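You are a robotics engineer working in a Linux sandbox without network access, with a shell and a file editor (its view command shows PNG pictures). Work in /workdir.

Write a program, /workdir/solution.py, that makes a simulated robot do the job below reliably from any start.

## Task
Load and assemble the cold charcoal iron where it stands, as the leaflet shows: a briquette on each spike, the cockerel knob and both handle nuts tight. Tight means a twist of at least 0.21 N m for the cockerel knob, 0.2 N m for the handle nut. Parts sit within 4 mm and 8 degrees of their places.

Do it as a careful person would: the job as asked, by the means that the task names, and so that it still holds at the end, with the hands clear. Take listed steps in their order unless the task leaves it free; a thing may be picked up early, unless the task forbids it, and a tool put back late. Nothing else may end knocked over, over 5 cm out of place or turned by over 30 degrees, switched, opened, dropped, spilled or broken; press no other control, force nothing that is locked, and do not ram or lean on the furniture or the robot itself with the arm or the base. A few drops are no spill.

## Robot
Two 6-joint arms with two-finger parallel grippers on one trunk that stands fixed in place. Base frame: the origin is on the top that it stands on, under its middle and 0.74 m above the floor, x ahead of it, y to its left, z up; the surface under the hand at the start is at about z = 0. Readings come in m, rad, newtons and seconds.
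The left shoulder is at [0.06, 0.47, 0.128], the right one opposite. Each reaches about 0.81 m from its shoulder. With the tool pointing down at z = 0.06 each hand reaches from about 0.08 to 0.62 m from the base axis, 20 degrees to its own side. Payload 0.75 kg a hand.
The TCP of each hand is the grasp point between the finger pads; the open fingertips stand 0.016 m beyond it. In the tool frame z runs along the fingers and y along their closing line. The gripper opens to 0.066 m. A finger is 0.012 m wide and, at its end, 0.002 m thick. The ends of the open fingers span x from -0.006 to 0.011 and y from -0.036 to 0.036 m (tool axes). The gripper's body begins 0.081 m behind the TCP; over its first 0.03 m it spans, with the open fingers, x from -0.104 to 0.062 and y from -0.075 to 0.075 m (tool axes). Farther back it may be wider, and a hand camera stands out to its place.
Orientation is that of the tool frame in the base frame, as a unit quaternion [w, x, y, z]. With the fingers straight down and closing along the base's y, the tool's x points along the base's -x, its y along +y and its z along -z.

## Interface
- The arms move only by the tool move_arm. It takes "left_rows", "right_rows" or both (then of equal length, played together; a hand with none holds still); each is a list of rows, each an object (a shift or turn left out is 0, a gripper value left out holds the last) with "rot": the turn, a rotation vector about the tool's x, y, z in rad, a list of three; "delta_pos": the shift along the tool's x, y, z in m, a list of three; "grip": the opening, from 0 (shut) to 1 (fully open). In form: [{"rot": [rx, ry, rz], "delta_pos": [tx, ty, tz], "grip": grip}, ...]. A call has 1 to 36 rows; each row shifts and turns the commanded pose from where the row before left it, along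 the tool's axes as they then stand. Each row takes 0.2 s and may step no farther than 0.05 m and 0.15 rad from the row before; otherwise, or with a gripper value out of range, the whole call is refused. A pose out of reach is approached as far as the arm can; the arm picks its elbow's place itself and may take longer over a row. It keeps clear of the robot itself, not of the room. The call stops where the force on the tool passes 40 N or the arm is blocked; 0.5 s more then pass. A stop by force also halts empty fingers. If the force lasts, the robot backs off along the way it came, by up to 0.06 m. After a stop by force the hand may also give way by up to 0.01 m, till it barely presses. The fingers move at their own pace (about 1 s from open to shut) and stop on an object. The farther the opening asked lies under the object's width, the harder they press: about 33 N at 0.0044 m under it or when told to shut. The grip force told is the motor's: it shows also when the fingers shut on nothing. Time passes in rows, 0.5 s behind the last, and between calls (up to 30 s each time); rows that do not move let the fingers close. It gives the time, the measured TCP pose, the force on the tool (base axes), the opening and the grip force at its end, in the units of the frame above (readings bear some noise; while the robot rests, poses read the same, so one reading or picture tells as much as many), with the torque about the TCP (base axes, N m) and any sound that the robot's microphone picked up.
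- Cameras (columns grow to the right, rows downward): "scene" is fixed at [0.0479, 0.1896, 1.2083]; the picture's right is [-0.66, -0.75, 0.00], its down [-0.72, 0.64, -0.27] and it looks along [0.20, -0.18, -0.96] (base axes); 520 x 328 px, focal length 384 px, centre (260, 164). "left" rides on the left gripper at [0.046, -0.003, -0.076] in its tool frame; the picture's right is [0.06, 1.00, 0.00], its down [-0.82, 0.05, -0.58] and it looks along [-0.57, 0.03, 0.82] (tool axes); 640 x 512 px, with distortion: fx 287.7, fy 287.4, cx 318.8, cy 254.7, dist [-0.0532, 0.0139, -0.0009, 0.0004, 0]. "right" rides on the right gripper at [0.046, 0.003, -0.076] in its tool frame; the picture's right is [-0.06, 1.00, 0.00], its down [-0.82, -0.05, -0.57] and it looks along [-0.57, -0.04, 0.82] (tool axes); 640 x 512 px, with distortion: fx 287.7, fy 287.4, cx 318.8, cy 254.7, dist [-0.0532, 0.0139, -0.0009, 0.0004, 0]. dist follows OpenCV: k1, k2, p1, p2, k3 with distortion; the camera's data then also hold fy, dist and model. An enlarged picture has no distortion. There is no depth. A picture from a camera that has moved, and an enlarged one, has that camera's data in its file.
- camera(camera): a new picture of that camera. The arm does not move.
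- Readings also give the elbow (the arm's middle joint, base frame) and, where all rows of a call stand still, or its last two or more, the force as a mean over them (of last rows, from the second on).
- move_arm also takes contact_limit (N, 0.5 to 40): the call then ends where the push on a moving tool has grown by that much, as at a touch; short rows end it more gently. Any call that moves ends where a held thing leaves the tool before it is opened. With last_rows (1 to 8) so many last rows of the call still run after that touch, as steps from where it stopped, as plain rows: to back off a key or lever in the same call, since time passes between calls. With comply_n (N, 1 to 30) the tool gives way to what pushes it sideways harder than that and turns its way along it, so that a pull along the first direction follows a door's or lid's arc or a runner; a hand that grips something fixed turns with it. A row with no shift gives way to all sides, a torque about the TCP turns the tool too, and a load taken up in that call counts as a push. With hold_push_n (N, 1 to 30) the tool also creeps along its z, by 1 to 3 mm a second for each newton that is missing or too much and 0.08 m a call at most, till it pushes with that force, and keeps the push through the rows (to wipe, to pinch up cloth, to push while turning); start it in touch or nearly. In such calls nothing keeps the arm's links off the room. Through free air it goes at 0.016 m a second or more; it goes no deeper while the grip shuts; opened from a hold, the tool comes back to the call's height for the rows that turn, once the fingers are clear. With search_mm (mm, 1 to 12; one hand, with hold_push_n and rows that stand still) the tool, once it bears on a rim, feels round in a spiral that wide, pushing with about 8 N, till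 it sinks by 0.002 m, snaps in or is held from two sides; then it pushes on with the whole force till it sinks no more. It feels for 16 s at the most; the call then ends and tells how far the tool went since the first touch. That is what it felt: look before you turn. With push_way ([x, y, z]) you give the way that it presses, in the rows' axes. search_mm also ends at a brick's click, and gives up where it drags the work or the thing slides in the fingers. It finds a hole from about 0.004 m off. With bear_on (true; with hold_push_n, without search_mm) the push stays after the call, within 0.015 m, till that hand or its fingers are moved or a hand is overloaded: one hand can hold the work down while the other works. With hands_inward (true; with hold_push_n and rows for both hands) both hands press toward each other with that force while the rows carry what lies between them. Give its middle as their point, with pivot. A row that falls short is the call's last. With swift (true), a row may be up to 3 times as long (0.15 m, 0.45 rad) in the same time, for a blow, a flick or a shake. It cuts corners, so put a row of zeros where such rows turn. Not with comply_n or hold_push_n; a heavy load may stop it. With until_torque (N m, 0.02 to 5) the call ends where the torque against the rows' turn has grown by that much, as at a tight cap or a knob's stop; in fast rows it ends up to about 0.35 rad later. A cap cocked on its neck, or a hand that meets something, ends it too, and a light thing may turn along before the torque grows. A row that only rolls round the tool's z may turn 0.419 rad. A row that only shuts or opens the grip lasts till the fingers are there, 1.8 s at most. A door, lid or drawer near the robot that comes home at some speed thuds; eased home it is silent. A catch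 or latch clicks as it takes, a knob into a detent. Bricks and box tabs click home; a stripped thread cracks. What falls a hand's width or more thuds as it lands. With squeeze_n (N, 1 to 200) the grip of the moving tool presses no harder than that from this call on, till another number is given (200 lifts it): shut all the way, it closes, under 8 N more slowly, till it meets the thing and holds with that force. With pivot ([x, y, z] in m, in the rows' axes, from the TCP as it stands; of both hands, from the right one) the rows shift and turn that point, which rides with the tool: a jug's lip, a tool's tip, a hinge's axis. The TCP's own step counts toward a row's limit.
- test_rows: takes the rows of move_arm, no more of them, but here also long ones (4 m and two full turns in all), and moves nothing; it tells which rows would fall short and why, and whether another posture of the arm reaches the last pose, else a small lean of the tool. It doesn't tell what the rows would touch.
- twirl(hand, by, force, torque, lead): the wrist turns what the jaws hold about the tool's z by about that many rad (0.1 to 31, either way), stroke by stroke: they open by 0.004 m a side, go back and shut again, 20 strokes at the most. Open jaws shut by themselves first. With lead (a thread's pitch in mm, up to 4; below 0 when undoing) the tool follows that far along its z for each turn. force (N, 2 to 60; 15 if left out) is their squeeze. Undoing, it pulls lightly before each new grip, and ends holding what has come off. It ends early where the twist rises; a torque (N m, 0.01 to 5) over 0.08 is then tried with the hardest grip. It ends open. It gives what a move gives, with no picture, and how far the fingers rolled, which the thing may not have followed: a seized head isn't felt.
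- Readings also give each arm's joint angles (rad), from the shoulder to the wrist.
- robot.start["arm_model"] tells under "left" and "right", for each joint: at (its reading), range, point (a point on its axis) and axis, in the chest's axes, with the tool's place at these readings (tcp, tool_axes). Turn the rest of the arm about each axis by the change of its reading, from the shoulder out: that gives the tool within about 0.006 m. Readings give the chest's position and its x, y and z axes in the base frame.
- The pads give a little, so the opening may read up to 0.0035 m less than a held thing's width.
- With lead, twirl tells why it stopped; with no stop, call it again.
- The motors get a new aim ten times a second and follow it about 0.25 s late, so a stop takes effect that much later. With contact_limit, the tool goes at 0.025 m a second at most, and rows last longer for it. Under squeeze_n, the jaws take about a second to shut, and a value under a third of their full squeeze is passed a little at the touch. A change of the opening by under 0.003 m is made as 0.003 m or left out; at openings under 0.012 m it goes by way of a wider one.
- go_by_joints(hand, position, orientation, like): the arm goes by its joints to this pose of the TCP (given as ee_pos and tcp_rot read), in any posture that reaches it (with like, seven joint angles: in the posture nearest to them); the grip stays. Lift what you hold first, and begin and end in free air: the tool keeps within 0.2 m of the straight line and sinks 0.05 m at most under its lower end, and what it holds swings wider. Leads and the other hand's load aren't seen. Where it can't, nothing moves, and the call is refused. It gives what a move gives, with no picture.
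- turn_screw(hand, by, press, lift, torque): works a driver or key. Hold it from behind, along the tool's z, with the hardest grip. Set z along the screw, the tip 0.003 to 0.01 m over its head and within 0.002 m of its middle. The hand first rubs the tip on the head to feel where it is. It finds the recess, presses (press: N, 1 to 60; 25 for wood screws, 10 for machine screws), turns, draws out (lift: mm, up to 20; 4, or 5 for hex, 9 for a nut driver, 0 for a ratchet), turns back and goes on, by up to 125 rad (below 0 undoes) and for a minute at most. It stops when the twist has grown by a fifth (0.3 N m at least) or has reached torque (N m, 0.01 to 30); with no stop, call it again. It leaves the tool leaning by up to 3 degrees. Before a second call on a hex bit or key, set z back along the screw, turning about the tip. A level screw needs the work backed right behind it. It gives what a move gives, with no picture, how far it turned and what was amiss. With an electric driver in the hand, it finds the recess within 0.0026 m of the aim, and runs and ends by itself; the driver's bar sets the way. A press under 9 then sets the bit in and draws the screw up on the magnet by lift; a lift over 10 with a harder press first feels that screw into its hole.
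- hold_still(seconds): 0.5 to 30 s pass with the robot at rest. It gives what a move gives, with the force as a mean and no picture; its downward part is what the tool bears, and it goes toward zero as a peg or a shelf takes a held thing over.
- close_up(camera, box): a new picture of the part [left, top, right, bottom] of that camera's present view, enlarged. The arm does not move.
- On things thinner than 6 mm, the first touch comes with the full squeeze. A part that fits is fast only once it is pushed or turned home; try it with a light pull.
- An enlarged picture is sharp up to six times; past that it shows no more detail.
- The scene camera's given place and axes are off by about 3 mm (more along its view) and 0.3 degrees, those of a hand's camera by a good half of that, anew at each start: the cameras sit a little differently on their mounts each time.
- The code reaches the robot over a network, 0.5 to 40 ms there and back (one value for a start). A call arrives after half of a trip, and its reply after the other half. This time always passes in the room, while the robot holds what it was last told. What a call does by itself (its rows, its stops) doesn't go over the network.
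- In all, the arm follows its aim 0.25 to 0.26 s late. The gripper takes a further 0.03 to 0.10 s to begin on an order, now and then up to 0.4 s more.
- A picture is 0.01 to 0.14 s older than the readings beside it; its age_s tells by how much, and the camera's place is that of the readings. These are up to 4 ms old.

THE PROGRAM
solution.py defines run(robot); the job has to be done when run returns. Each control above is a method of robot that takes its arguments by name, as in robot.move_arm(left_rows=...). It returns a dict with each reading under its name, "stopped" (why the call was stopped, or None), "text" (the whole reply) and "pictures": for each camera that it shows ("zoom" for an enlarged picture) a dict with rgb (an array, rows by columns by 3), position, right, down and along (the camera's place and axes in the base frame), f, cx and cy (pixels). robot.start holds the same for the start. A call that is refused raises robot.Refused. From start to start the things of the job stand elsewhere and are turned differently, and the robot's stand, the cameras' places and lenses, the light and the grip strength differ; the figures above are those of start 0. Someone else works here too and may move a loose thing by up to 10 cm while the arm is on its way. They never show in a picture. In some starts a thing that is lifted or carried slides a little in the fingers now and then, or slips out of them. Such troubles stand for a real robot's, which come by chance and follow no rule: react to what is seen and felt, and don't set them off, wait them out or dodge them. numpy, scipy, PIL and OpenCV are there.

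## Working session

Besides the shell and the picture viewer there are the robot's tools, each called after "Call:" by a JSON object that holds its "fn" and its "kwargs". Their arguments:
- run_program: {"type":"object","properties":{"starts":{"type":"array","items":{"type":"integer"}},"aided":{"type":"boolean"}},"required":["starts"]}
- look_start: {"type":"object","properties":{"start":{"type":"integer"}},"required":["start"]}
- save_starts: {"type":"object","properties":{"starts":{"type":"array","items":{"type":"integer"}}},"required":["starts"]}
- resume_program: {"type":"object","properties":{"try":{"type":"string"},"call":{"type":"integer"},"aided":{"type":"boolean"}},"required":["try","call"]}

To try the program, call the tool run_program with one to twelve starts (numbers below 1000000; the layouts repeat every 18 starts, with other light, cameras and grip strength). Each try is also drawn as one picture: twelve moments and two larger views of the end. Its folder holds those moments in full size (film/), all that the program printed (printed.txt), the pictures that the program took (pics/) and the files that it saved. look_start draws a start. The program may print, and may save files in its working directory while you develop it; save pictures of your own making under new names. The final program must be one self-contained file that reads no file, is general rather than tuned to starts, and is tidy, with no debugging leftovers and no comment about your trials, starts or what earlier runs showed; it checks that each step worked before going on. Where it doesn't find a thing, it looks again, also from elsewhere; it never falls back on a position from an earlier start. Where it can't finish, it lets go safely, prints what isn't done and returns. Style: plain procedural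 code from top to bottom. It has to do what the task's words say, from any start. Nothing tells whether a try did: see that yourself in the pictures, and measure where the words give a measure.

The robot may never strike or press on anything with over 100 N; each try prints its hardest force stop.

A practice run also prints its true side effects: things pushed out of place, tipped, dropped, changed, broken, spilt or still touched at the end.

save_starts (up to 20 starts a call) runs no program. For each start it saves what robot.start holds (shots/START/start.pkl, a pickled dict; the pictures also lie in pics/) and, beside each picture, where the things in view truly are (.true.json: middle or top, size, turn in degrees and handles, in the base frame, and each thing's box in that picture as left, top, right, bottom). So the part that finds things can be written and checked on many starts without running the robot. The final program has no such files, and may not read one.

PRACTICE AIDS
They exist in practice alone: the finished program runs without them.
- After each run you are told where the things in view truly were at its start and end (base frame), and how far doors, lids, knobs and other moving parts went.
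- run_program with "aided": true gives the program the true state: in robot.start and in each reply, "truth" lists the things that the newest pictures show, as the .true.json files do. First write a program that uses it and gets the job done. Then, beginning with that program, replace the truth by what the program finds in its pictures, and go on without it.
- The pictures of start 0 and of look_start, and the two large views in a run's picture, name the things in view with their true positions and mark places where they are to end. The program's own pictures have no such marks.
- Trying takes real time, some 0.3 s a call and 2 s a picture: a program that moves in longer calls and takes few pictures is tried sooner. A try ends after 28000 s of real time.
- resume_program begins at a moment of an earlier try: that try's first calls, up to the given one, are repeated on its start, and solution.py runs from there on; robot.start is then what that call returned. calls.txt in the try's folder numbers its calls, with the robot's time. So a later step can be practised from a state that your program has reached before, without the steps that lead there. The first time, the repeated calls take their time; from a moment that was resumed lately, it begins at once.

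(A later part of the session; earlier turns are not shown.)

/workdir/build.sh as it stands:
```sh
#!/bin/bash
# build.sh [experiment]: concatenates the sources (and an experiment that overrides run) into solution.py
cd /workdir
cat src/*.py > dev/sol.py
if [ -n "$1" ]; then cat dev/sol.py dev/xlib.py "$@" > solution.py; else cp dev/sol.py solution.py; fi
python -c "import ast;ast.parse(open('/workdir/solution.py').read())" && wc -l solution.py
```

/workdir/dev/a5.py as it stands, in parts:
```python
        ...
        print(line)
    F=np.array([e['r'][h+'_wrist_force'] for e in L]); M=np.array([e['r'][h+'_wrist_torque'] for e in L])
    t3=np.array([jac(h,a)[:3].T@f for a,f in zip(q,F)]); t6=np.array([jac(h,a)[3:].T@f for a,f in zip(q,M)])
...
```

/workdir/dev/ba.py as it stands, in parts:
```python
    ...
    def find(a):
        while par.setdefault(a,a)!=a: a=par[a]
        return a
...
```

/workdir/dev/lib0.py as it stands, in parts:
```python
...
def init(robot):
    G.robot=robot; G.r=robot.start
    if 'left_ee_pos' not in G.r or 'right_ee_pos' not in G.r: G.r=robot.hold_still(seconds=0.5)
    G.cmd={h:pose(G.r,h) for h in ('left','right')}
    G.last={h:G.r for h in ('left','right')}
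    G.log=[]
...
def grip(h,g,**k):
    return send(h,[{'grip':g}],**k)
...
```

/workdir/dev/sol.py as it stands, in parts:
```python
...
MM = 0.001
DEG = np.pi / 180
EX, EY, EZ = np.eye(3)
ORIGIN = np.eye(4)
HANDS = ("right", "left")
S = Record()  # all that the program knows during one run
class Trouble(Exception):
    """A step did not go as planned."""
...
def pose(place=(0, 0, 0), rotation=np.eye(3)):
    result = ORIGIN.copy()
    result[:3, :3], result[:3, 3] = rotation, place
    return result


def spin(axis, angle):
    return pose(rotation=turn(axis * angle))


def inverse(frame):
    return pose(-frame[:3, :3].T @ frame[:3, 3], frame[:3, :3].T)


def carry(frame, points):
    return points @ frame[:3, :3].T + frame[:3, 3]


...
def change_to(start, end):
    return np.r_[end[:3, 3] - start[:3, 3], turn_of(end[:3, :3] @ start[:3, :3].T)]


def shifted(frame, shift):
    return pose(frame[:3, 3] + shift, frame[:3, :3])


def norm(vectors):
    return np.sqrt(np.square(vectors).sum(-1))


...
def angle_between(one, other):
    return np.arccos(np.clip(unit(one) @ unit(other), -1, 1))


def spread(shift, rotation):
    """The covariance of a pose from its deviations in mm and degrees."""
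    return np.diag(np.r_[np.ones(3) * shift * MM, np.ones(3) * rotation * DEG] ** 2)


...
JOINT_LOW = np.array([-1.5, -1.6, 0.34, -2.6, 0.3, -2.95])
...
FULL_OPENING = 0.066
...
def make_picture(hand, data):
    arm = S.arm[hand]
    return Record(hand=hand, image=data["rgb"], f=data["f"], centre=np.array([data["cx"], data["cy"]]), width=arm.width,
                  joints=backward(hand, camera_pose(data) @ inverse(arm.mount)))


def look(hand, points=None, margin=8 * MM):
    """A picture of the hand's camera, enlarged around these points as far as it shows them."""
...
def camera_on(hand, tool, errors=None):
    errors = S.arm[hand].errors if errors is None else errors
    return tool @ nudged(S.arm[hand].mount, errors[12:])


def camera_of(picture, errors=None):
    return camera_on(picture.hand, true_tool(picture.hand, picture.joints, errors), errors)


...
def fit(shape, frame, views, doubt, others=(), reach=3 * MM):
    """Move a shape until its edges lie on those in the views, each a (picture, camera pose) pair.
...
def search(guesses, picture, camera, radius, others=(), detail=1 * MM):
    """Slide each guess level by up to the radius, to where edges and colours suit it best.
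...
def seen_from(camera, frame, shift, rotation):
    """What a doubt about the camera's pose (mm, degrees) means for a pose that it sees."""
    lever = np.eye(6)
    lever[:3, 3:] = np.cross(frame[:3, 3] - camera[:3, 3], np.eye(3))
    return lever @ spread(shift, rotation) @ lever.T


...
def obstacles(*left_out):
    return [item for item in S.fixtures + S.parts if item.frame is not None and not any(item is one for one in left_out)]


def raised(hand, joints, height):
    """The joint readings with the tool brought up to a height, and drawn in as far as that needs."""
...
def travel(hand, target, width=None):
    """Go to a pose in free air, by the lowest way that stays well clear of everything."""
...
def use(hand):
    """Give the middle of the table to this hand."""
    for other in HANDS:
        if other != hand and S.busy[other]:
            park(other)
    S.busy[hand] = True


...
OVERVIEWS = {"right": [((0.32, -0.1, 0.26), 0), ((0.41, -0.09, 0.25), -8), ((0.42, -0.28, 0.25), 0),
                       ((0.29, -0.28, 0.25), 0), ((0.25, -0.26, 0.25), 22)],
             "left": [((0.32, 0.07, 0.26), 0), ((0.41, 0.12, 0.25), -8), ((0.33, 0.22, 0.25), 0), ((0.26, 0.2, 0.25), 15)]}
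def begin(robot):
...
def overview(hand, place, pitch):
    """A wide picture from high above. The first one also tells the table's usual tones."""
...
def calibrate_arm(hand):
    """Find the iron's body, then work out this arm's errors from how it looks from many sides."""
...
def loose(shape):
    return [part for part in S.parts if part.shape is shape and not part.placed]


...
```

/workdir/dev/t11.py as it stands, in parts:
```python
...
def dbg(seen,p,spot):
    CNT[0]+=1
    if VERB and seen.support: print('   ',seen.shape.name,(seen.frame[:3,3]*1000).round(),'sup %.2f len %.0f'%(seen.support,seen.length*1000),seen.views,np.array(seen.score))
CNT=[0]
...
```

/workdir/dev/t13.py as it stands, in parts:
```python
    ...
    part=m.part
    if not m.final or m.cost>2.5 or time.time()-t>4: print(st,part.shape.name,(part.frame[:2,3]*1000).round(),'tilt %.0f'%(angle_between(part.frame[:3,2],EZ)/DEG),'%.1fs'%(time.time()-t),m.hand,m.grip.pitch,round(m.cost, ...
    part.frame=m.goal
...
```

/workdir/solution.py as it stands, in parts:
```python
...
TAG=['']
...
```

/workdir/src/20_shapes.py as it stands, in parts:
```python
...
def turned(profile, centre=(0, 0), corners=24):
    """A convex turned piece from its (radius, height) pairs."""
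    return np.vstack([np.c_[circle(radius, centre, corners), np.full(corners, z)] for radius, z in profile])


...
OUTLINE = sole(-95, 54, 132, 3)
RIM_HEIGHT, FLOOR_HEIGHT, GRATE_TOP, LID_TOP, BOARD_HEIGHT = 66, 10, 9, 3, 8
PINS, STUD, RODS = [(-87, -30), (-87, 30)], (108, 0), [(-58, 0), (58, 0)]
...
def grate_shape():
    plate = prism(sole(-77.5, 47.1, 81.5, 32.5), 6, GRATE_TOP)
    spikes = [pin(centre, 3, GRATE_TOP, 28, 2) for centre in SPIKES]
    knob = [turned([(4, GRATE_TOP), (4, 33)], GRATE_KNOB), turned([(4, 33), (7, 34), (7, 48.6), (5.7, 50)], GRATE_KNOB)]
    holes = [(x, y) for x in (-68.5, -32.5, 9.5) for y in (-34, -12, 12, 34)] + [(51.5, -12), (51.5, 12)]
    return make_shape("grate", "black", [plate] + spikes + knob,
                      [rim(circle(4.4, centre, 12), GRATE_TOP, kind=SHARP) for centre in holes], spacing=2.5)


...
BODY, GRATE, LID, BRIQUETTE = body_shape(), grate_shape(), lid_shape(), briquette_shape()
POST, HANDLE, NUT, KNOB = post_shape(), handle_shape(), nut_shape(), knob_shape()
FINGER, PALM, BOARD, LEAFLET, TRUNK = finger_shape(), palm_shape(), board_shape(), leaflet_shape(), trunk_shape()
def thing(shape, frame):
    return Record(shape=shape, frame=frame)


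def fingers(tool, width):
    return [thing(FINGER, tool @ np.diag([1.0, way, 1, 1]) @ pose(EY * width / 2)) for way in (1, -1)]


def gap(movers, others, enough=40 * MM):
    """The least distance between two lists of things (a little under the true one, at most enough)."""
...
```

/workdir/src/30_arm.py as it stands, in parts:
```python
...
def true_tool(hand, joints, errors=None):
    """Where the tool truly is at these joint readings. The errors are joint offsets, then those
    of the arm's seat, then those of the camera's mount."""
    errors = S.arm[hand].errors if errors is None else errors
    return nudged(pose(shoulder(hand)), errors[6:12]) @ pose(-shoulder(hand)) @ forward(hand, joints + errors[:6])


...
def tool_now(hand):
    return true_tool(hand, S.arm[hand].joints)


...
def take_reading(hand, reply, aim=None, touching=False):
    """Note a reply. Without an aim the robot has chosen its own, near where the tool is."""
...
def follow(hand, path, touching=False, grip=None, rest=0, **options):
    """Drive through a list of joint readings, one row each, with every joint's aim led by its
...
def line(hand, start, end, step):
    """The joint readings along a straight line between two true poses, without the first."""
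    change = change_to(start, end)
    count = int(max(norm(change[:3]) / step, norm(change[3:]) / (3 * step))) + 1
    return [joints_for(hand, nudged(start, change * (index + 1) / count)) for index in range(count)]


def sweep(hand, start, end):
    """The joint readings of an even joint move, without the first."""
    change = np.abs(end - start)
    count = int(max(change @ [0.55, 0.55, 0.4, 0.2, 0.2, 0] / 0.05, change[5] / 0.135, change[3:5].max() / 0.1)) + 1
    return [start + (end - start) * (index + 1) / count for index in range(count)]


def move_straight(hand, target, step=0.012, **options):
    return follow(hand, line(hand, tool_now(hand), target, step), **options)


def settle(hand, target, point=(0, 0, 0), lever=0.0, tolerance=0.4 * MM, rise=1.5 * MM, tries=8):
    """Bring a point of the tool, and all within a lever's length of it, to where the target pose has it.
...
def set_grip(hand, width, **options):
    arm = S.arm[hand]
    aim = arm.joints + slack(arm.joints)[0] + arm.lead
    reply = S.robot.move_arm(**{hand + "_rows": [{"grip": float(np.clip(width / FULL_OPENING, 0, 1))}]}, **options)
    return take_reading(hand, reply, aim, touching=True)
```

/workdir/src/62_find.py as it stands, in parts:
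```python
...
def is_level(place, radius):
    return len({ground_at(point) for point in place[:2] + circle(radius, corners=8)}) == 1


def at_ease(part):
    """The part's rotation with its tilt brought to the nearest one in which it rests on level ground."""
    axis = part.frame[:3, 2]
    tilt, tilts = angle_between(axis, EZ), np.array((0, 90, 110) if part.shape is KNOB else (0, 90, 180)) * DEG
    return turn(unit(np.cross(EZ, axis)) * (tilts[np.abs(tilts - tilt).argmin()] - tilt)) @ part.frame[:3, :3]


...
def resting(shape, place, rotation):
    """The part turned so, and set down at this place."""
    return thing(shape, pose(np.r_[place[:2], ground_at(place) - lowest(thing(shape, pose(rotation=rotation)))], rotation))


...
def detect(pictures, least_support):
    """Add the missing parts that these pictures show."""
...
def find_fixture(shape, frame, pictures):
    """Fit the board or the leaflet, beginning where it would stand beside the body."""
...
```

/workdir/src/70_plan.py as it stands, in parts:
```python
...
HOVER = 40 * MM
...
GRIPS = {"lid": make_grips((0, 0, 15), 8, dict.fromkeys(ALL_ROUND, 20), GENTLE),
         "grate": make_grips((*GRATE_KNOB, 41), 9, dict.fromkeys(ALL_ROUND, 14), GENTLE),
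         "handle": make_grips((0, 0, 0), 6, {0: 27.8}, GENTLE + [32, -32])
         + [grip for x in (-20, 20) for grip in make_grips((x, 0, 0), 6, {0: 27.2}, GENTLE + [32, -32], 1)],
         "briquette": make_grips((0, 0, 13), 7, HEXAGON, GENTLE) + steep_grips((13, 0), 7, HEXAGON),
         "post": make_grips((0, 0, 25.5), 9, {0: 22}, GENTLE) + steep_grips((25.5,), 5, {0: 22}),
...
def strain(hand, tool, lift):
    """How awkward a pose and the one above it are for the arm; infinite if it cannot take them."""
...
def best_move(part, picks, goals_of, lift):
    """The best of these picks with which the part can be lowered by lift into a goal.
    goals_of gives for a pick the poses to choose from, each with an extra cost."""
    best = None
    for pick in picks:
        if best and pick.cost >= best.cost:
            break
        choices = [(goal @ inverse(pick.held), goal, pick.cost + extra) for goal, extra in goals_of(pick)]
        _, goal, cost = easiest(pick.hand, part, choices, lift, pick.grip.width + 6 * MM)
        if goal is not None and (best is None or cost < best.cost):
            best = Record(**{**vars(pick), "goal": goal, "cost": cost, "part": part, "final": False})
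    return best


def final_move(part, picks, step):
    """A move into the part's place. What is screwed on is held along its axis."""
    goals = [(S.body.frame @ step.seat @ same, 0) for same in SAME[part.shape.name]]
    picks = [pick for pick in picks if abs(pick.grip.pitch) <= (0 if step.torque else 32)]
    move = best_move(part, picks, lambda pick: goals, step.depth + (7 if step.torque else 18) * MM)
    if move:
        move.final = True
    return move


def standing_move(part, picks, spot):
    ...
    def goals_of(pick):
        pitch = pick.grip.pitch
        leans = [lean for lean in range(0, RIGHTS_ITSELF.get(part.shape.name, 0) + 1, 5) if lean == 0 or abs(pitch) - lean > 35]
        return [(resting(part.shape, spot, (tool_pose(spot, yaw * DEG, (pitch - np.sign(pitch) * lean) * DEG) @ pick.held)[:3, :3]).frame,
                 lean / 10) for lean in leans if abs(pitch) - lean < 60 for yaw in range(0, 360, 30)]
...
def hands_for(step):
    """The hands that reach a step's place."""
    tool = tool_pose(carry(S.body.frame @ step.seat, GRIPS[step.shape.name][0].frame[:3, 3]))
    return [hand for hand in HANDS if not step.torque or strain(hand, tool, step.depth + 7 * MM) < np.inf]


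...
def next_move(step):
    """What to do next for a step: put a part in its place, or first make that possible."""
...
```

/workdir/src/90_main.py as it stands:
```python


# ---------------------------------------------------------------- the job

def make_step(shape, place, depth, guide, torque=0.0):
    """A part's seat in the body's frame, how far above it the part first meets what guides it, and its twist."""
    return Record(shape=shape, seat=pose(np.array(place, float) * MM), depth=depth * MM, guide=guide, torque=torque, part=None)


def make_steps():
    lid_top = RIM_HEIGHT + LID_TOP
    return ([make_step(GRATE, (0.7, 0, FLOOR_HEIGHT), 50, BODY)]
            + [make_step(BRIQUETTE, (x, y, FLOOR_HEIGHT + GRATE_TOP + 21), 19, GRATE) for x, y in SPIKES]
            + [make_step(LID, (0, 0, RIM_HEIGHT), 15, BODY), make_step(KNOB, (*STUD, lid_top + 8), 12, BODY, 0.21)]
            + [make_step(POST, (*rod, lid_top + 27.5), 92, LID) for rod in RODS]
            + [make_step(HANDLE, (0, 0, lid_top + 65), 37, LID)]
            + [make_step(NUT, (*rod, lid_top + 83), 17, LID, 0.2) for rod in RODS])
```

```bash
cd /workdir && python - <<'EOF'
s=open('src/20_shapes.py').read()
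s=s.replace('''"black", [plate] + spikes + knob,''','''"black", [plate, turned([(2, 0), (2, 6)], corners=4)] + spikes + knob,''')
open('src/20_shapes.py','w').write(s)
s=open('src/70_plan.py').read()
s=s.replace('''"part": part, "final": False})''','''"part": part, "final": False,
                             "goals_of": goals_of, "lift": lift})''')
s=s.replace('''        pitch = pick.grip.pitch
''','''        axis = pick.held[:3, 2] * np.sign(pick.held[:3, 2] @ pick.grip.frame[2, :3])
        pitch = np.arctan2(axis[0], -axis[2]) / DEG
''')
open('src/70_plan.py','w').write(s)
EOF
cat > src/80_handle.py <<'EOF'


# ---------------------------------------------------------------- handling the parts

SQUEEZE = {"briquette": 18}  # N; all else gets the full squeeze
PAD = np.array([0, 0, 10 * MM])


def in_view(*left_out):
    """The things that may hide another."""
    return obstacles(S.board, *left_out)


def differ(shape, one, other):
    """How far apart two poses of a part are: in place, and in turn where that can be told."""
    if shape in (POST, NUT, KNOB):
        return norm(one[:3, 3] - other[:3, 3]), angle_between(one[:3, 2], other[:3, 2])
    return norm(one[:3, 3] - other[:3, 3]), norm(change_to(one, other)[3:])


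def inspect(hand, part):
    """Measure a part's pose from where the hand is. Tells whether the part is still there."""
    picture = look(hand, carry(part.frame, part.shape.corners))
    views, others = [(picture, camera_of(picture))], in_view(part)
    seen = fit(part.shape, part.frame, views, spread((4, 4, 2), 6), others, 4 * MM)
    if seen.support < 0.85:
        seen = search([part], picture, views[0][1], 12 * MM, others)[0]
        seen = fit(part.shape, seen.frame, views, spread((3, 3, 3), 10), others)
    upright = pose(seen.frame[:3, 3], at_ease(seen))
    if differ(part.shape, seen.frame, upright)[1] < 4 * DEG and is_level(seen.frame[:3, 3], part.shape.radius):
        level = fit(part.shape, upright, views, spread(2, (0.1, 0.1, 4)), others, 2 * MM)
        seen = level if level.support > seen.support - 0.03 else seen
    NOTE("inspect", part, seen, part.frame, picture)
    if seen.support > 0.8:
        part.frame = seen.frame
    return seen.support > 0.8


def check_load(hand, width):
    """Measure how the hand holds its part, which may have slid."""
    arm, load = S.arm[hand], S.arm[hand].load
    if not -7 * MM < arm.width - width < 4 * MM:
        raise Trouble("the " + load.shape.name + " is not in the fingers")
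    tool = tool_now(hand)
    picture = look(hand, carry(tool @ load.frame, load.shape.corners))
    views = [(picture, camera_on(hand, ORIGIN))]
    others = [thing(other.shape, inverse(tool) @ other.frame) for other in in_view(load.part)]
    doubt = spread((2.5, 0.7, 2.5), (1, 4, 3))
    seen = fit(load.shape, load.frame, views, doubt, others)
    if seen.support < 0.85:
        guesses = [shifted(pose(PAD) @ spin(axis, angle * DEG) @ pose(-PAD) @ load.frame, np.array([x, 0, z]) * MM)
                   for axis, angle in ((EY, 0), (EY, 12), (EY, -12), (EY, 25), (EY, -25), (EZ, 8), (EZ, -8))
                   for x, z in ((0, 0), (0, 6), (5, 0), (-5, 0))]
        seen = max([seen] + [fit(load.shape, guess, views, 2 * doubt, others, 4 * MM) for guess in guesses], key=merit)
    NOTE("load", load, seen, load.frame, picture)
    if seen.support < 0.7:
        raise Trouble("the " + load.shape.name + " sits oddly in the fingers")
    load.frame = seen.frame


def carefully(reply):
    if reply["stopped"]:
        raise Trouble("the arm was stopped: " + str(reply["stopped"]))


def rise(hand, height, **options):
    """Go straight up, as far as the arm reaches."""
    start = tool_now(hand)
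    path = line(hand, start, shifted(start, EZ * height), 0.012)
    reached = [joints for joints in path if joints[2] > JOINT_LOW[2]]
    if len(reached) < len(path):
        reached += sweep(hand, (reached or [S.arm[hand].joints])[-1], raised(hand, S.arm[hand].joints, start[2, 3] + height))
    return follow(hand, reached, **options)


def take(move):
    """Look at the part from close by, grip it and lift it clear. Gives False if it lies otherwise than planned."""
    hand, part, arm = move.hand, move.part, S.arm[move.hand]
    use(hand)
    travel(hand, shifted(move.tool, EZ * HOVER), move.opening)
    planned = part.frame
    if not inspect(hand, part):
        search_for(part, hand)
        return False
    shift, twist = differ(part.shape, planned, part.frame)
    tool = part.frame @ inverse(move.held)
    if shift > 6 * MM or twist > 6 * DEG or strain(hand, tool, 0) == np.inf:
        return False
    settle(hand, shifted(tool, EZ * 25 * MM), PAD, tolerance=1 * MM, rise=20 * MM, tries=2)
    carefully(move_straight(hand, tool, 0.008))
    miss = settle(hand, tool, PAD, tolerance=0.6 * MM, rise=1.2 * MM, tries=4)
    if norm(miss) > 4 * MM:
        raise Trouble("the fingers do not get to the " + part.shape.name)
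    set_grip(hand, 0, squeeze_n=SQUEEZE.get(part.shape.name, 200))
    off = change_to(move.held, inverse(tool_now(hand)) @ part.frame)
    arm.load = Record(shape=part.shape, frame=shifted(move.held, off[:3] * [1, 0, 1]), part=part)
    NOTE("grip", part, miss, off, arm.width)
    height = 25 * MM
    while height < 0.12 and gap([thing(part.shape, shifted(part.frame, EZ * height))], in_view(part), 6 * MM) < 2 * MM:
        height += 10 * MM
    carefully(rise(hand, height + 10 * MM))
    check_load(hand, move.grip.width)
    return True


def let_go(hand, width, height=HOVER):
    arm = S.arm[hand]
    set_grip(hand, min(width, FULL_OPENING))
    arm.load = None
    rise(hand, height)


def replanned(move):
    """The move, adapted to how the part is truly held."""
    held = S.arm[move.hand].load.frame
    shift, twist = differ(move.part.shape, held, move.held)
    if shift > 4 * MM or twist > 4 * DEG:
        other = best_move(move.part, [Record(**{**vars(move), "held": held, "cost": 0.0})], move.goals_of, move.lift)
        if other is None:
            raise Trouble("the " + move.part.shape.name + " has slid too far in the fingers")
        move.goal, move.held = other.goal, held
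    return move


def put_down(move):
    """Set the part on the table, for a new grip."""
    hand, part, load = move.hand, move.part, S.arm[move.hand].load
    travel(hand, shifted(replanned(move).goal, EZ * HOVER) @ inverse(move.held))
    check_load(hand, move.grip.width)
    tool = replanned(move).goal @ inverse(move.held)
    tool = resting(part.shape, move.goal[:3, 3], (tool @ load.frame)[:3, :3]).frame @ inverse(load.frame)
    carefully(move_straight(hand, shifted(tool, EZ * 6 * MM)))
    carefully(move_straight(hand, shifted(tool, -EZ * 2 * MM), 0.003, touching=True))
    frame = tool_now(hand) @ load.frame
    NOTE("down", part, change_to(tool, tool_now(hand)))
    stands = min(angle_between(frame[:3, 2], EZ * way) for way in (1, -1)) < 40 * DEG
    part.frame = resting(part.shape, frame[:3, 3], at_ease(thing(part.shape, frame))).frame
    let_go(hand, move.grip.width + 9 * MM)


def guide_seen(hand, step):
    """How the iron's pose, as this hand sees it from here, differs from the known one."""
    guide = next(item for item in [S.body] + S.parts if item.shape is (BODY if step.guide is GRATE else step.guide))
    load = S.arm[hand].load
    picture = look(hand, carry(guide.frame, guide.shape.corners))
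    camera = camera_of(picture)
    others = in_view(guide, load and load.part) + ([thing(load.shape, tool_now(hand) @ load.frame)] if load else [])
    seen = fit(guide.shape, guide.frame, [(picture, camera)], seen_from(camera, guide.frame, 1, 0.3) + spread((1, 1, 0), (0, 0, 0.5)), others)
    NOTE("guide", guide, seen, guide.frame, picture)
    if seen.length > 0.1 and seen.support < 0.7:
        raise Trouble("the iron is not where it was")
    return seen.frame @ inverse(guide.frame)


def seat_of(step):
    """Where a step's part belongs, going by where its guide has come to sit."""
    for earlier in S.steps:
        if earlier.shape is step.guide:
            return earlier.part.frame @ inverse(earlier.seat) @ step.seat
    return S.body.frame @ step.seat


def insert(move, step):
    """Lower the part over its spike, pins or rods. Gives the seat's pose as this hand sees it."""
    hand, part, load = move.hand, move.part, S.arm[move.hand].load
    travel(hand, shifted(replanned(move).goal, EZ * move.lift) @ inverse(move.held))
    correction = guide_seen(hand, step)
    lever = part.shape.radius * (part.shape.radius > 50 * MM)
    for aside in np.array([(0, 0, 0), (0, 0, 0), (1.5, 0, 0), (-1.5, 0, 0), (0, 1.5, 0), (0, -1.5, 0)]) * MM:
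        check_load(hand, move.grip.width)
        seat = correction @ replanned(move).goal
        tip = carry(load.frame, EZ * part.shape.corners[:, 2].min() * np.sign(seat[2, 2]))

        def tool_at(height):
            return shifted(seat, aside + EZ * height) @ inverse(load.frame)

        carefully(move_straight(hand, tool_at(step.depth + 4 * MM), 0.008))
        miss = settle(hand, tool_at(step.depth + 4 * MM), tip, lever, rise=2 * MM)
        entry = max(step.depth - 10 * MM, 0)
        carefully(move_straight(hand, tool_at(entry), 0.003, touching=True))
        NOTE("entry", part, miss, change_to(tool_at(entry), tool_now(hand)))
        if step.torque:
            return seat
        if tool_now(hand)[2, 3] - tool_at(entry)[2, 3] < 5 * MM:
            carefully(move_straight(hand, tool_at(-1.5 * MM), 0.006, touching=True))
            NOTE("seat", part, change_to(tool_at(0), tool_now(hand)))
            if tool_now(hand)[2, 3] - tool_at(0)[2, 3] < 4 * MM:
                return seat
        carefully(move_straight(hand, tool_at(step.depth + 7 * MM), 0.006))
    raise Trouble("the " + part.shape.name + " does not go in")


def check_seat(hand, part, seat):
    """Look at a part that was let go in its place. Tells whether it sits there."""
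    picture = look(hand, carry(seat, part.shape.corners))
    seen = fit(part.shape, seat, [(picture, camera_of(picture))], spread((2, 2, 1), (1.5, 1.5, 3)), in_view(part))
    NOTE("placed", part, seen, seat, picture)
    part.frame = seen.frame
    shift, twist = differ(part.shape, seat, seen.frame)
    return seen.support > 0.7 and shift < 3.5 * MM and twist < 6 * DEG
EOF
python - <<'EOF'
s=open('/workdir/src/70_plan.py').read()
s=s.replace("S.body.frame @ step.seat @ same","seat_of(step) @ same").replace("carry(S.body.frame @ step.seat, GRIPS","carry(seat_of(step), GRIPS")
open('/workdir/src/70_plan.py','w').write(s)
EOF
cat >> src/62_find.py <<'EOF'


def survey():
    """Find the board, the leaflet and all loose parts, from the pictures of both hands."""
    wide, pictures = [], []
    for hand in HANDS:
        calibrate_arm(hand)
        for place, pitch in OVERVIEWS[hand]:
            wide.append(overview(hand, place, pitch))
            pictures += [wide[-1]] + details(hand)
    S.board = find_fixture(BOARD, S.body.frame @ pose(np.array([10, 35, 0]) * MM), wide)
    S.leaflet = find_fixture(LEAFLET, S.body.frame @ pose(np.array([10, 215, -BOARD_HEIGHT]) * MM), wide)
    for least_support in (0.84, 0.77):
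        detect(pictures, least_support)


def details(hand):
    """Enlarged pictures of all that the hand's camera sees past its open fingers."""
    return [make_picture(hand, S.robot.close_up(camera=hand, box=box)["pictures"]["zoom"])
            for box in ([0, 0, 320, 256], [320, 0, 640, 256], [160, 100, 480, 356])]


def search_for(part, hand):
    raise Trouble("lost")
EOF
cat >> src/90_main.py <<'EOF'


def do_step(step):
    for _ in range(8):
        move = next_move(step)
        NOTE("move", move)
        if not take(move):
            continue
        if not move.final:
            put_down(move)
            continue
        seat = insert(move, step)
        if step.torque:
            screw_on(move, step, seat)
        else:
            let_go(move.hand, move.grip.width + 7 * MM)
        if check_seat(move.hand, move.part, seat):
            step.part, move.part.placed = move.part, True
            return
        raise Trouble("not seated")
EOF
cat > dev/xlib.py <<'EOF'


import pickle, time, os
np.set_printoptions(precision=1, suppress=True, linewidth=200)
LOG=[]; CALLS=[0]; TAG=['']
SHAPES={s.name:s for s in (BODY,GRATE,LID,BRIQUETTE,POST,HANDLE,NUT,KNOB,BOARD,LEAFLET,TRUNK,FINGER,PALM)}
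class Pk(pickle.Pickler):
    def persistent_id(self,o):
        if type(o) is Record and SHAPES.get(getattr(o,'name',None)) is o: return o.name
class Upk(pickle.Unpickler):
    def persistent_load(self,n): return SHAPES[n]
def dump():
    with open('log.pkl','wb') as f: Pk(f).dump(LOG)
def DEBUG(*a): pass
def dm(c): return np.r_[c[:3]*1000,c[3:]/DEG]
def say(*a): print('[%d]'%CALLS[0],*a)
def detail(*a):
    with open('detail.txt','a') as f: print('[%d]'%CALLS[0],*a,file=f)
def NOTE(kind,*a):
    if kind in('inspect','load','guide','placed'):
        t,seen,prior,p=a; hand=p.hand
        ok,jp=cv2.imencode('.jpg',p.image,[1,93])
        tool=true_tool(hand,p.joints); ref=inverse(tool) if kind=='load' else ORIGIN
        skip=[getattr(t,'part',t)]; ld=S.arm[hand].load
        oth=[thing(o.shape,ref@o.frame) for o in in_view(*skip,ld and ld.part)]+([thing(ld.shape,tool@ld.frame)] if ld and kind=='guide' else [])
        LOG.append(dict(tag=kind,call=CALLS[0],picture=Record(**{**vars(p),'image':jp}),camera=ref@camera_of(p),mount=camera_on(hand,ORIGIN),seen=thing(t.shape,seen.frame),prior=prior,support=seen.support,others=oth))
        detail(kind,t.shape.name,dm(change_to(prior,seen.frame)),'sup %.2f len %.0f'%(seen.support,seen.length*1000))
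    elif kind=='move':
        m=a[0]; detail('MOVE',m.part.shape.name,m.hand,'pitch',m.grip.pitch,'cost %.1f'%m.cost,(m.part.frame[:3,3]*1000).round(),'tilt %.0f'%(angle_between(m.part.frame[:3,2],EZ)/DEG),'FINAL' if m.final else '-> %s tilt %.0f'%((m.goal[:2,3]*1000).round(),angle_between(m.goal[:3,2],EZ)/DEG))
    else:
        detail(kind,*[dm(x) if getattr(x,'shape',0)==(6,) else x*1000 if isinstance(x,np.ndarray) else round(x*1000,1) if isinstance(x,float) else x.shape.name if isinstance(x,Record) else x for x in a])
class Proxy:
    def __init__(s,r): s._r=r; s.start=r.start; s.Refused=r.Refused
    def __getattr__(s,n):
        def call(*a,**k):
            CALLS[0]+=1; r=getattr(s._r,n)(*a,**k)
            if r.get('stopped'): detail('STOPPED',n,r['stopped'])
            if n=='twirl': detail('twirl',k,r['text'][:r['text'].find('left_ee_pos')][-400:])
            if r.get('sound'): detail('SOUND',r['sound'])
            return r
        return call
def save(name):
    with open('ck_%s.pkl'%name,'wb') as f: Pk(f).dump((CALLS[0],{k:v for k,v in vars(S).items() if k!='robot'}))
    detail('checkpoint',name)
def resume(robot,path):
    CALLS[0],st=Upk(open(path,'rb')).load()
    for k,v in st.items(): setattr(S,k,v)
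    S.robot=Proxy(robot)
EOF
cat > dev/x4.py <<'EOF'
def run(robot):
    try:
        begin(Proxy(robot)); S.steps=make_steps(); survey(); save('s')
        for k,step in enumerate(S.steps[:8]):
            do_step(step); save(k)
    except Trouble as e: say('Trouble',e)
    finally: dump()
EOF
./build.sh dev/x4.py
```

```text
1609 solution.py
```

Call:
{"fn": "run_program", "kwargs": {"starts": [0,3]}}

```text
start 0: the program ran to its end; ended at 431 s after 316 calls; force stops 0; side effects: none; picture: runs/013_start0/film.png
truly, at the start (base frame, m): fire grate middle [0.255, 0.219, 0.033], turned 61.0 degrees; charcoal briquette middle [0.25, -0.225, 0.029], turned -90.0 degrees; charcoal briquette middle [0.211, -0.377, 0.029], turned -133.0 degrees; charcoal briquette middle [0.128, -0.284, 0.021], turned -117.0 degrees; charcoal briquette middle [0.31, -0.225, 0.029], turned -90.0 degrees; charcoal briquette middle [0.298, -0.336, 0.029], turned -107.0 degrees; charcoal briquette middle [0.182, -0.267, 0.012], turned 52.0 degrees; iron lid middle [0.422, 0.177, 0.056], turned -90.0 degrees; handle post middle [0.5, -0.042, 0.036], turned -136.0 degrees; handle post middle [0.409, -0.045, 0.036], turned -70.0 degrees; wooden handle middle [0.515, -0.385, 0.017], turned -25.0 degrees; cockerel knob middle [0.447, -0.095, 0.018], turned 104.0 degrees; handle nut middle [0.435, -0.202, 0.016], turned -15.0 degrees; handle nut middle [0.382, -0.303, 0.016], turned -136.0 degrees; teal t-shirt middle [0.389, 0.459, 0.036], its own corners (two of the hem, then the upper outer ends) [[0.385, 0.538, 0.005], [0.393, 0.466, 0.005], [0.291, 0.41, 0.005], [0.466, 0.514, 0.005]], the middle of its top edge [0.366, 0.375, 0.009], 21% lying open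; washing tray middle [0.38, 0.462, 0.03], turned -90.0 degrees
truly, at the end (base frame, m): fire grate middle [0.326, -0.042, 0.045], turned -90.0 degrees; iron lid middle [0.326, -0.059, 0.122], turned -90.0 degrees; handle post middle [0.5, -0.042, 0.036], turned -136.0 degrees; handle post middle [0.409, -0.045, 0.036], turned -70.0 degrees; wooden handle middle [0.515, -0.385, 0.017], turned -25.0 degrees; cockerel knob middle [0.447, -0.095, 0.018], turned 104.0 degrees; handle nut middle [0.435, -0.202, 0.016], turned -15.0 degrees; handle nut middle [0.382, -0.303, 0.016], turned -136.0 degrees; charcoal iron body middle [0.325, -0.058, 0.049], turned -90.0 degrees; beige work board middle [0.36, -0.05, 0.011], turned -90.0 degrees; leaflet middle [0.628, -0.027, 0.133], turned -90.0 degrees

start 3: the program ran to its end; ended at 364 s after 256 calls; force stops 0; side effects: none; picture: runs/013_start3/film.png
truly, at the start (base frame, m): fire grate middle [0.206, 0.246, 0.033], turned -121.0 degrees; charcoal briquette middle [0.169, -0.208, 0.029], turned -4.0 degrees; charcoal briquette middle [0.24, -0.344, 0.029], turned -113.0 degrees; charcoal briquette middle [0.089, -0.349, 0.021], turned -12.0 degrees; charcoal briquette middle [0.26, -0.175, 0.029], turned -90.0 degrees; charcoal briquette middle [0.222, -0.293, 0.029], turned -128.0 degrees; charcoal briquette middle [0.059, -0.255, 0.021], turned 171.0 degrees; iron lid middle [0.372, 0.227, 0.056], turned -90.0 degrees; handle post middle [0.367, -0.076, 0.036], turned 155.0 degrees; handle post middle [0.395, 0.007, 0.036], turned -25.0 degrees; wooden handle middle [0.412, -0.35, 0.018], turned -18.0 degrees; cockerel knob middle [0.452, -0.048, 0.018], turned 170.0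 degrees; handle nut middle [0.454, -0.146, 0.016], turned -132.0 degrees; handle nut middle [0.454, -0.281, 0.016], turned 105.0 degrees; charcoal iron body middle [0.275, -0.009, 0.049], turned -90.0 degrees; beige work board middle [0.31, 0.0, 0.011], turned -90.0 degrees
truly, at the end (base frame, m): fire grate middle [0.276, 0.006, 0.045], turned -90.0 degrees; charcoal briquette middle [0.253, 0.021, 0.05], turned -90.0 degrees; charcoal briquette middle [0.214, -0.372, 0.02], turned 13.0 degrees; charcoal briquette middle [0.298, 0.062, 0.05], turned 90.0 degrees; charcoal briquette middle [0.3, 0.021, 0.05], turned -150.0 degrees; charcoal briquette middle [0.254, -0.021, 0.05], turned -150.0 degrees; charcoal briquette middle [0.254, 0.063, 0.05], turned 30.0 degrees; iron lid middle [0.372, 0.227, 0.056], turned -90.0 degrees; handle post middle [0.367, -0.076, 0.036], turned 155.0 degrees; handle post middle [0.395, 0.007, 0.036], turned -25.0 degrees; wooden handle middle [0.412, -0.35, 0.018], turned -18.0 degrees; cockerel knob middle [0.452, -0.048, 0.018], turned 169.0 degrees; handle nut middle [0.454, -0.146, 0.016], turned -132.0 degrees; handle nut middle [0.454, -0.281, 0.016], turned 105.0 degrees; teal t-shirt middle [0.339, 0.509, 0.036], its own corners (two of the hem, then the upper outer ends) [[0.335, 0.588, 0.005], [0.343, 0.516, 0.005], [0.241, 0.46, 0.005], [0.416, 0.564, 0.005]], the middle of its top edge [0.316, 0.425, 0.009], 21% lying open; washing tray middle [0.33, 0.512, 0.03], turned -90.0 degrees
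[256] Trouble the arm was stopped: stopped in row 3 (right hand): the held thing left the tool; the commanded pose is now the measured one
```

```bash
cd /workdir && cat runs/013_start0/detail.txt | cut -c1-130 | awk 'NR<=32 || /lid|MOVE|down/' ; echo; tail -8 runs/013_start3/detail.txt; grep -h "entry\|seat\|placed" runs/013_start3/detail.txt
```

```text
[84] checkpoint s
[84] MOVE grate left pitch -12 cost 0.9 [255. 215.   8.] tilt 0 FINAL
[86] inspect grate [-0.4  0.4 -0.1  0.   0.1 -0.1] sup 0.99 len 799
[93] grip grate [-0.9  1.5 -0.5] [-1.7  0.2  0.9  0.1 -0.3 -0.1] 13.5
[95] load grate [-0.4 -0.3  0.4  0.3 -0.3 -0.1] sup 0.99 len 607
[97] guide body [ 1.4 -0.2  0.3 -0.  -0.1 -0.2] sup 0.93 len 60
[98] load grate [ 0.  -0.  -0.1  0.   0.  -0. ] sup 0.99 len 608
[108] entry grate [ 0.4 -2.2  0.1] [-1.   0.3  3.8  0.1  0.2 -0.1]
[109] seat grate [-0.8  0.2  1.9  0.2  0.2 -0.3]
[112] placed grate [-0.9  0.8  2.3 -0.   0.1 -0.5] sup 1.00 len 819
[112] checkpoint 0
[112] MOVE briquette right pitch 25 cost 1.8 [ 207. -378.   27.] tilt 0 FINAL
[115] inspect briquette [ 0.2  0.7  2.1 -0.4 -0.3 -0.2] sup 1.00 len 113
[122] grip briquette [-0.9 -0.7  0.5] [ 1.5 -0.4  0.2  0.   0.5  0. ] 23.8
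[124] load briquette [ 0.  -0.2  0.  -0.1  0.4 -0. ] sup 0.97 len 83
[126] guide body [ 0.   0.   0.2 -0.   0.  -0. ] sup 0.98 len 489
[127] load briquette [ 0.1 -0.  -0.2  0.   0.1  0.1] sup 1.00 len 83
[137] entry briquette [-0.6  0.1 -0.2] [ 0.1 -0.4 -3.6 -0.2  0.1 -0.3]
[138] seat briquette [ 0.2  0.7 -0.5  0.2 -0.1 -0.4]
[141] placed briquette [-0.3  0.4  0.3 -0.1 -0.1 -0.3] sup 1.00 len 113
[141] checkpoint 1
[141] MOVE briquette right pitch -6 cost 2.0 [ 295. -338.   29.] tilt 0 FINAL
[143] inspect briquette [-0.2 -0.1  0.4  0.2  0.2  0.3] sup 1.00 len 178
[148] grip briquette [-0.5 -0.  -0.1] [ 0.3 -0.1  0.1 -0.3  0.2  0.1] 23.8
[150] load briquette [ 0.5 -0.2  0.1  0.1  0.  -0. ] sup 1.00 len 143
[153] guide body [-0.3  0.   0.   0.1  0.   0. ] sup 0.99 len 373
[154] load briquette [ 0.   0.   0.  -0.   0.1 -0. ] sup 0.98 len 144
[164] entry briquette [ 0.7  1.  -1.9] [-0.5  0.5  2.2 -0.  -0.3  0.1]
[165] seat briquette [-1.2  0.1 -0.5 -0.1 -0.2  0.1]
[168] placed briquette [-1.2  0.3  0.4 -0.  -0.1  0.1] sup 0.98 len 179
[168] checkpoint 2
[168] MOVE briquette right pitch -6 cost 0.4 [ 307. -226.   29.] tilt 0 FINAL
[190] MOVE briquette right pitch 6 cost 0.4 [ 247. -226.   29.] tilt 0 FINAL
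[212] MOVE briquette right pitch -6 cost 1.1 [ 125. -284.   21.] tilt 0 FINAL
[248] MOVE briquette right pitch -57 cost 4.6 [ 179. -268.   13.] tilt 90 -> [ 300. -320.] tilt 0
[263] down briquette [-0.4  0.4 -1.3  0.4  0.4  0. ]
[265] MOVE briquette right pitch 6 cost 0.4 [ 299. -319.   29.] tilt 0 FINAL
[287] MOVE lid left pitch 25 cost 2.6 [422. 193.   8.] tilt 0 FINAL
[291] inspect lid [-0.2  0.3 -0.3  0.   0.1 -0.1] sup 0.99 len 600
[297] grip lid [0.3 0.3 0.4] [ 0.7  0.1 -0.2 -0.4  0.4 -0.3] 19.5
[299] load lid [ 0.1  0.   0.  -0.5  1.  -0.3] sup 1.00 len 496
[302] load lid [-3.2 -0.2  4.1  0.7 -0.1  0.1] sup 1.00 len 514
[312] entry lid [-0.8  0.8 -1.7] [ 0.7 -0.8  3.1 -0.2 -0.2 -0.2]
[313] seat lid [ 0.4 -0.7 -0.3 -0.1 -0.3 -0.1]
[316] placed lid [ 0.8 -0.9 -0.  -0.   0.   0.2] sup 0.99 len 558

[244] entry briquette [-0.2  0.3  0.8] [ 0.3  0.2 -2.1 -0.1 -0.2  0. ]
[245] seat briquette [ 0.5  0.6 -0.6  0.  -0.2  0.1]
[248] placed briquette [ 0.6  0.7  0.3  0.  -0.   0.2] sup 0.97 len 174
[248] checkpoint 5
[248] MOVE briquette right pitch 0 cost 0.8 [ 237. -344.   29.] tilt 0 FINAL
[250] inspect briquette [-0.3  0.1  0.5  0.1  0.1  0.3] sup 1.00 len 171
[255] grip briquette [-0.1 -0.   1. ] [-0.2 -0.6 -0.9 -0.  -0.2  0.1] 24.1
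[256] STOPPED move_arm stopped in row 3 (right hand): the held thing left the tool; the commanded pose is now the measured one
[108] entry grate [ 1.  -0.7 -1.9] [ 0.9 -0.7  1.3  0.1 -0.   0.3]
[109] seat grate [ 0.3 -1.4  2.2 -0.1  0.1  0.1]
[112] placed grate [ 0.7 -1.6  2.6 -0.   0.  -0.1] sup 0.98 len 933
[138] entry briquette [0.8 0.7 0.5] [ 0.7  0.3  0.1 -0.2  0.1 -0.3]
[139] seat briquette [ 0.6  0.2  0.3 -0.   0.1 -0.3]
[142] placed briquette [ 1.   0.6  0.5 -0.2  0.2 -0.4] sup 1.00 len 113
[167] entry briquette [ 0.4 -0.7  0.6] [ 1.7  3.2  8.9  0.6 -0.5  0.1]
[175] entry briquette [ 0.1 -0.1  0.3] [-0.6 -0.6 -1.8  0.   0.2 -0.3]
[176] seat briquette [-0.2 -0.5  0.6  0.4 -0.1 -0.1]
[179] placed briquette [-0.6 -0.7  0.4  0.2 -0.1  0.1] sup 0.99 len 113
[200] entry briquette [ 0.1 -1.3  1.5] [-0.6  1.   6.9  0.7 -0.2 -0.2]
[204] entry briquette [-0.  -0.4 -1.1] [-0.2 -0.2  0.1  0.3 -0.   0.1]
[205] seat briquette [ 0.  -0.1  0.3  0.4 -0.   0.3]
[208] placed briquette [0.5 0.1 0.5 0.1 0.  0.1] sup 0.97 len 180
[225] entry briquette [ 0.2 -0.1  0.9] [ 0.5  1.2  4.   0.3 -0.1  0. ]
[226] seat briquette [ 0.8  0.9 -0.9  0.3 -0.1  0.2]
[229] placed briquette [ 1.   1.1  0.2  0.  -0.1 -0. ] sup 1.00 len 172
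[244] entry briquette [-0.2  0.3  0.8] [ 0.3  0.2 -2.1 -0.1 -0.2  0. ]
[245] seat briquette [ 0.5  0.6 -0.6  0.  -0.2  0.1]
[248] placed briquette [ 0.6  0.7  0.3  0.  -0.   0.2] sup 0.97 len 174
```

View /workdir/runs/013_start3/film.png

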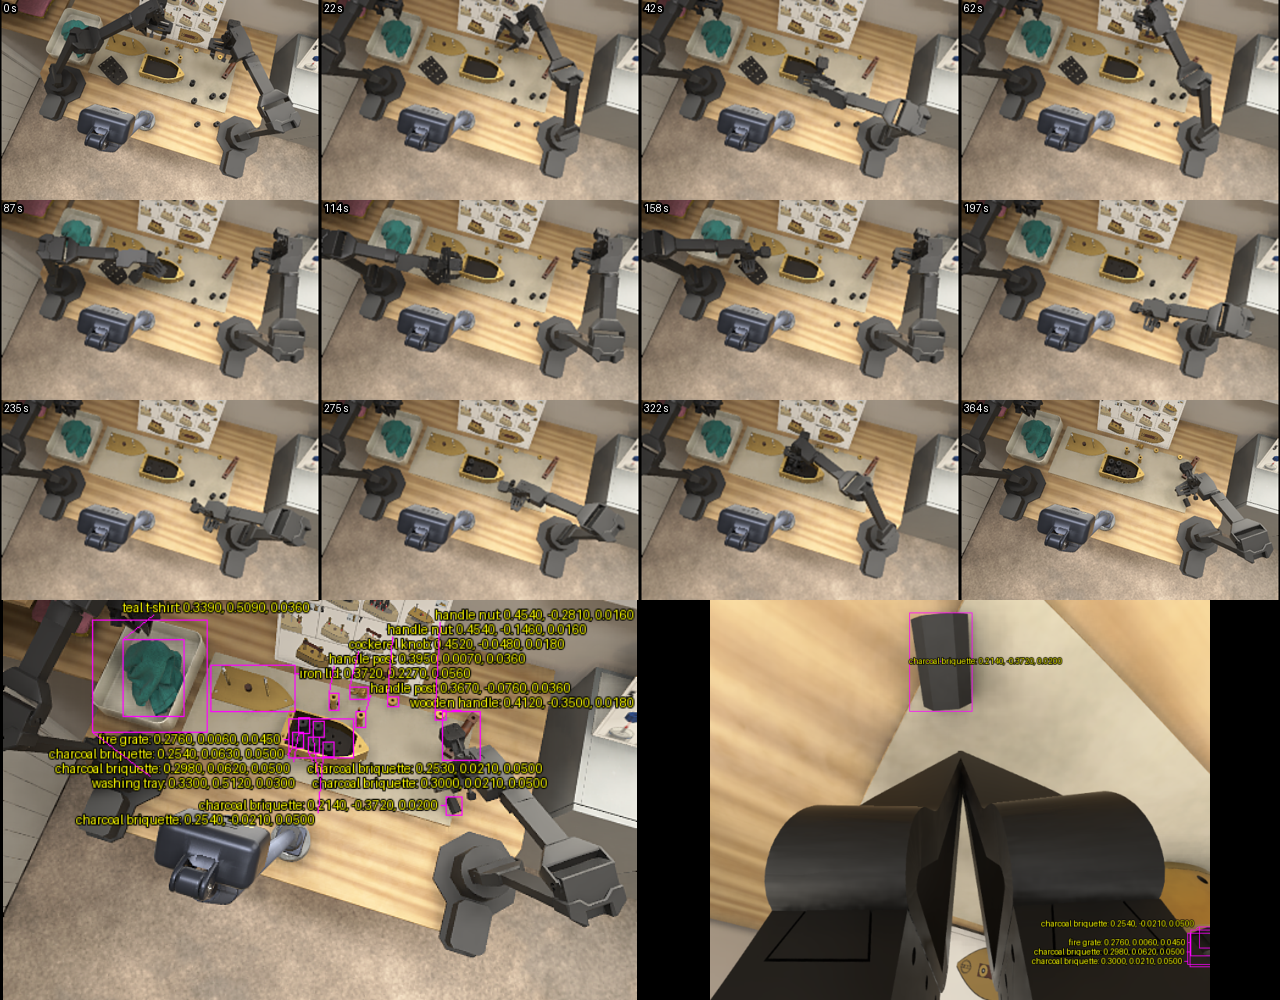

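```bash
cd /workdir && sed -i 's/BOARD_HEIGHT = 66, 10, 9, 3, 8/BOARD_HEIGHT = 66, 12, 9, 3, 8/' src/20_shapes.py && sed -i 's/(0.7, 0, FLOOR_HEIGHT), 50, BODY/(0.7, 0, FLOOR_HEIGHT), 54, BODY/' src/90_main.py && sed -i 's/entry = max(step.depth - 10 \* MM, 0)/entry = max(step.depth - (6 if step.torque else 12) * MM, 0)/; s/tool_at(entry)\[2, 3\] < 5 \* MM/tool_at(entry)[2, 3] < 8 * MM/' src/80_handle.py && cat >> dev/xlib.py <<'EOF'
_follow=follow
def follow(hand,path,touching=False,**k):
    arm=S.arm[hand]; a=arm.joints.copy(); l=arm.lead.copy(); r=_follow(hand,path,touching,**k)
    LOG.append(dict(tag='follow',call=CALLS[0],hand=hand,start=a,lead=l,path=np.array(path),end=arm.joints.copy(),touching=touching,load=arm.load and arm.load.shape.name,stopped=r['stopped'],force=r[hand+'_wrist_force']))
    return r
EOF
cat > dev/x5.py <<'EOF'
def screw_on(move,step,seat):
    hand,part,arm=move.hand,move.part,S.arm[move.hand]
    detail('held',dm(change_to(move.held,arm.load.frame)),'above seat',dm(change_to(seat,tool_now(hand)@arm.load.frame)))
    save('t%d'%CALLS[0])
    for k in range(7):
        z0=tool_now(hand); j0=arm.joints.copy()
        r=S.robot.twirl(hand=hand,by=12.5,force=15,torque=step.torque+0.05,lead=1.0)
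        take_reading(hand,r)
        detail('tool moved',dm(change_to(z0,tool_now(hand))),j0[5],arm.joints[5],arm.width,r[hand+'_wrist_force'],r[hand+'_wrist_torque'])
        part.frame=tool_now(hand)@arm.load.frame
        part.frame=pose(part.frame[:3,3],seat[:3,:3])
        inspect(hand,part)
        detail('above seat',dm(change_to(seat,part.frame)))
        if r['stopped'] or 'twist' in r['text'][:r['text'].find('left_ee_pos')]: break
    let_go(hand,0.04)
def run(robot):
    try:
        resume(robot,'/workdir/runs/013_start0/ck_7.pkl')
        for k,step in list(enumerate(S.steps))[8:]:
            try: do_step(step)
            except Trouble as e:
                if str(e)!='not seated': raise
                p=min(loose(step.shape),key=lambda p:norm(p.frame[:3,3]-seat_of(step)[:3,3])); p.placed=True; step.part=p
            save(k)
    except Trouble as e: say('Trouble',e)
    finally: dump()
EOF
./build.sh dev/x5.py; tail -2 runs/013_start0/calls.txt
```

```text
1633 solution.py
315 430.6 s move_arm
316 430.6 s close_up
```

Call:
{"fn": "resume_program", "kwargs": {"try": "013_start0", "call": 316}}

```text
start 0: the program ran to its end; ended at 498 s after 37 calls; force stops 0; side effects: none; picture: runs/014_start0/film.png
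truly, at the start (base frame, m): fire grate middle [0.255, 0.219, 0.033], turned 61.0 degrees; charcoal briquette middle [0.25, -0.225, 0.029], turned -90.0 degrees; charcoal briquette middle [0.211, -0.377, 0.029], turned -133.0 degrees; charcoal briquette middle [0.128, -0.284, 0.021], turned -117.0 degrees; charcoal briquette middle [0.31, -0.225, 0.029], turned -90.0 degrees; charcoal briquette middle [0.298, -0.336, 0.029], turned -107.0 degrees; charcoal briquette middle [0.182, -0.267, 0.012], turned 52.0 degrees; iron lid middle [0.422, 0.177, 0.056], turned -90.0 degrees; handle post middle [0.5, -0.042, 0.036], turned -136.0 degrees; handle post middle [0.409, -0.045, 0.036], turned -70.0 degrees; wooden handle middle [0.515, -0.385, 0.017], turned -25.0 degrees; cockerel knob middle [0.447, -0.095, 0.018], turned 104.0 degrees; handle nut middle [0.435, -0.202, 0.016], turned -15.0 degrees; handle nut middle [0.382, -0.303, 0.016], turned -136.0 degrees; teal t-shirt middle [0.389, 0.459, 0.036], its own corners (two of the hem, then the upper outer ends) [[0.385, 0.538, 0.005], [0.393, 0.466, 0.005], [0.291, 0.41, 0.005], [0.466, 0.514, 0.005]], the middle of its top edge [0.366, 0.375, 0.009], 21% lying open; washing tray middle [0.38, 0.462, 0.03], turned -90.0 degrees
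truly, at the end (base frame, m): fire grate middle [0.326, -0.042, 0.045], turned -90.0 degrees; iron lid middle [0.326, -0.059, 0.122], turned -90.0 degrees; handle post middle [0.5, -0.042, 0.036], turned -136.0 degrees; handle post middle [0.409, -0.045, 0.036], turned -70.0 degrees; wooden handle middle [0.515, -0.385, 0.017], turned -25.0 degrees; cockerel knob middle [0.307, -0.316, 0.03], turned -45.0 degrees; handle nut middle [0.435, -0.202, 0.016], turned -15.0 degrees; handle nut middle [0.382, -0.303, 0.016], turned -136.0 degrees; charcoal iron body middle [0.325, -0.058, 0.049], turned -90.0 degrees; teal t-shirt middle [0.389, 0.459, 0.036], its own corners (two of the hem, then the upper outer ends) [[0.385, 0.538, 0.005], [0.393, 0.466, 0.005], [0.291, 0.41, 0.005], [0.466, 0.514, 0.005]], the middle of its top edge [0.366, 0.375, 0.009], 21% lying open; beige work board middle [0.36, -0.05, 0.011], turned -90.0 degrees; washing tray middle [0.38, 0.462, 0.03], turned -90.0 degrees; leaflet middle [0.628, -0.027, 0.133], turned -90.0 degrees; leaflet middle [0.443, 0.832, 0.453], turned -90.0 degrees
[353] Trouble lost
```

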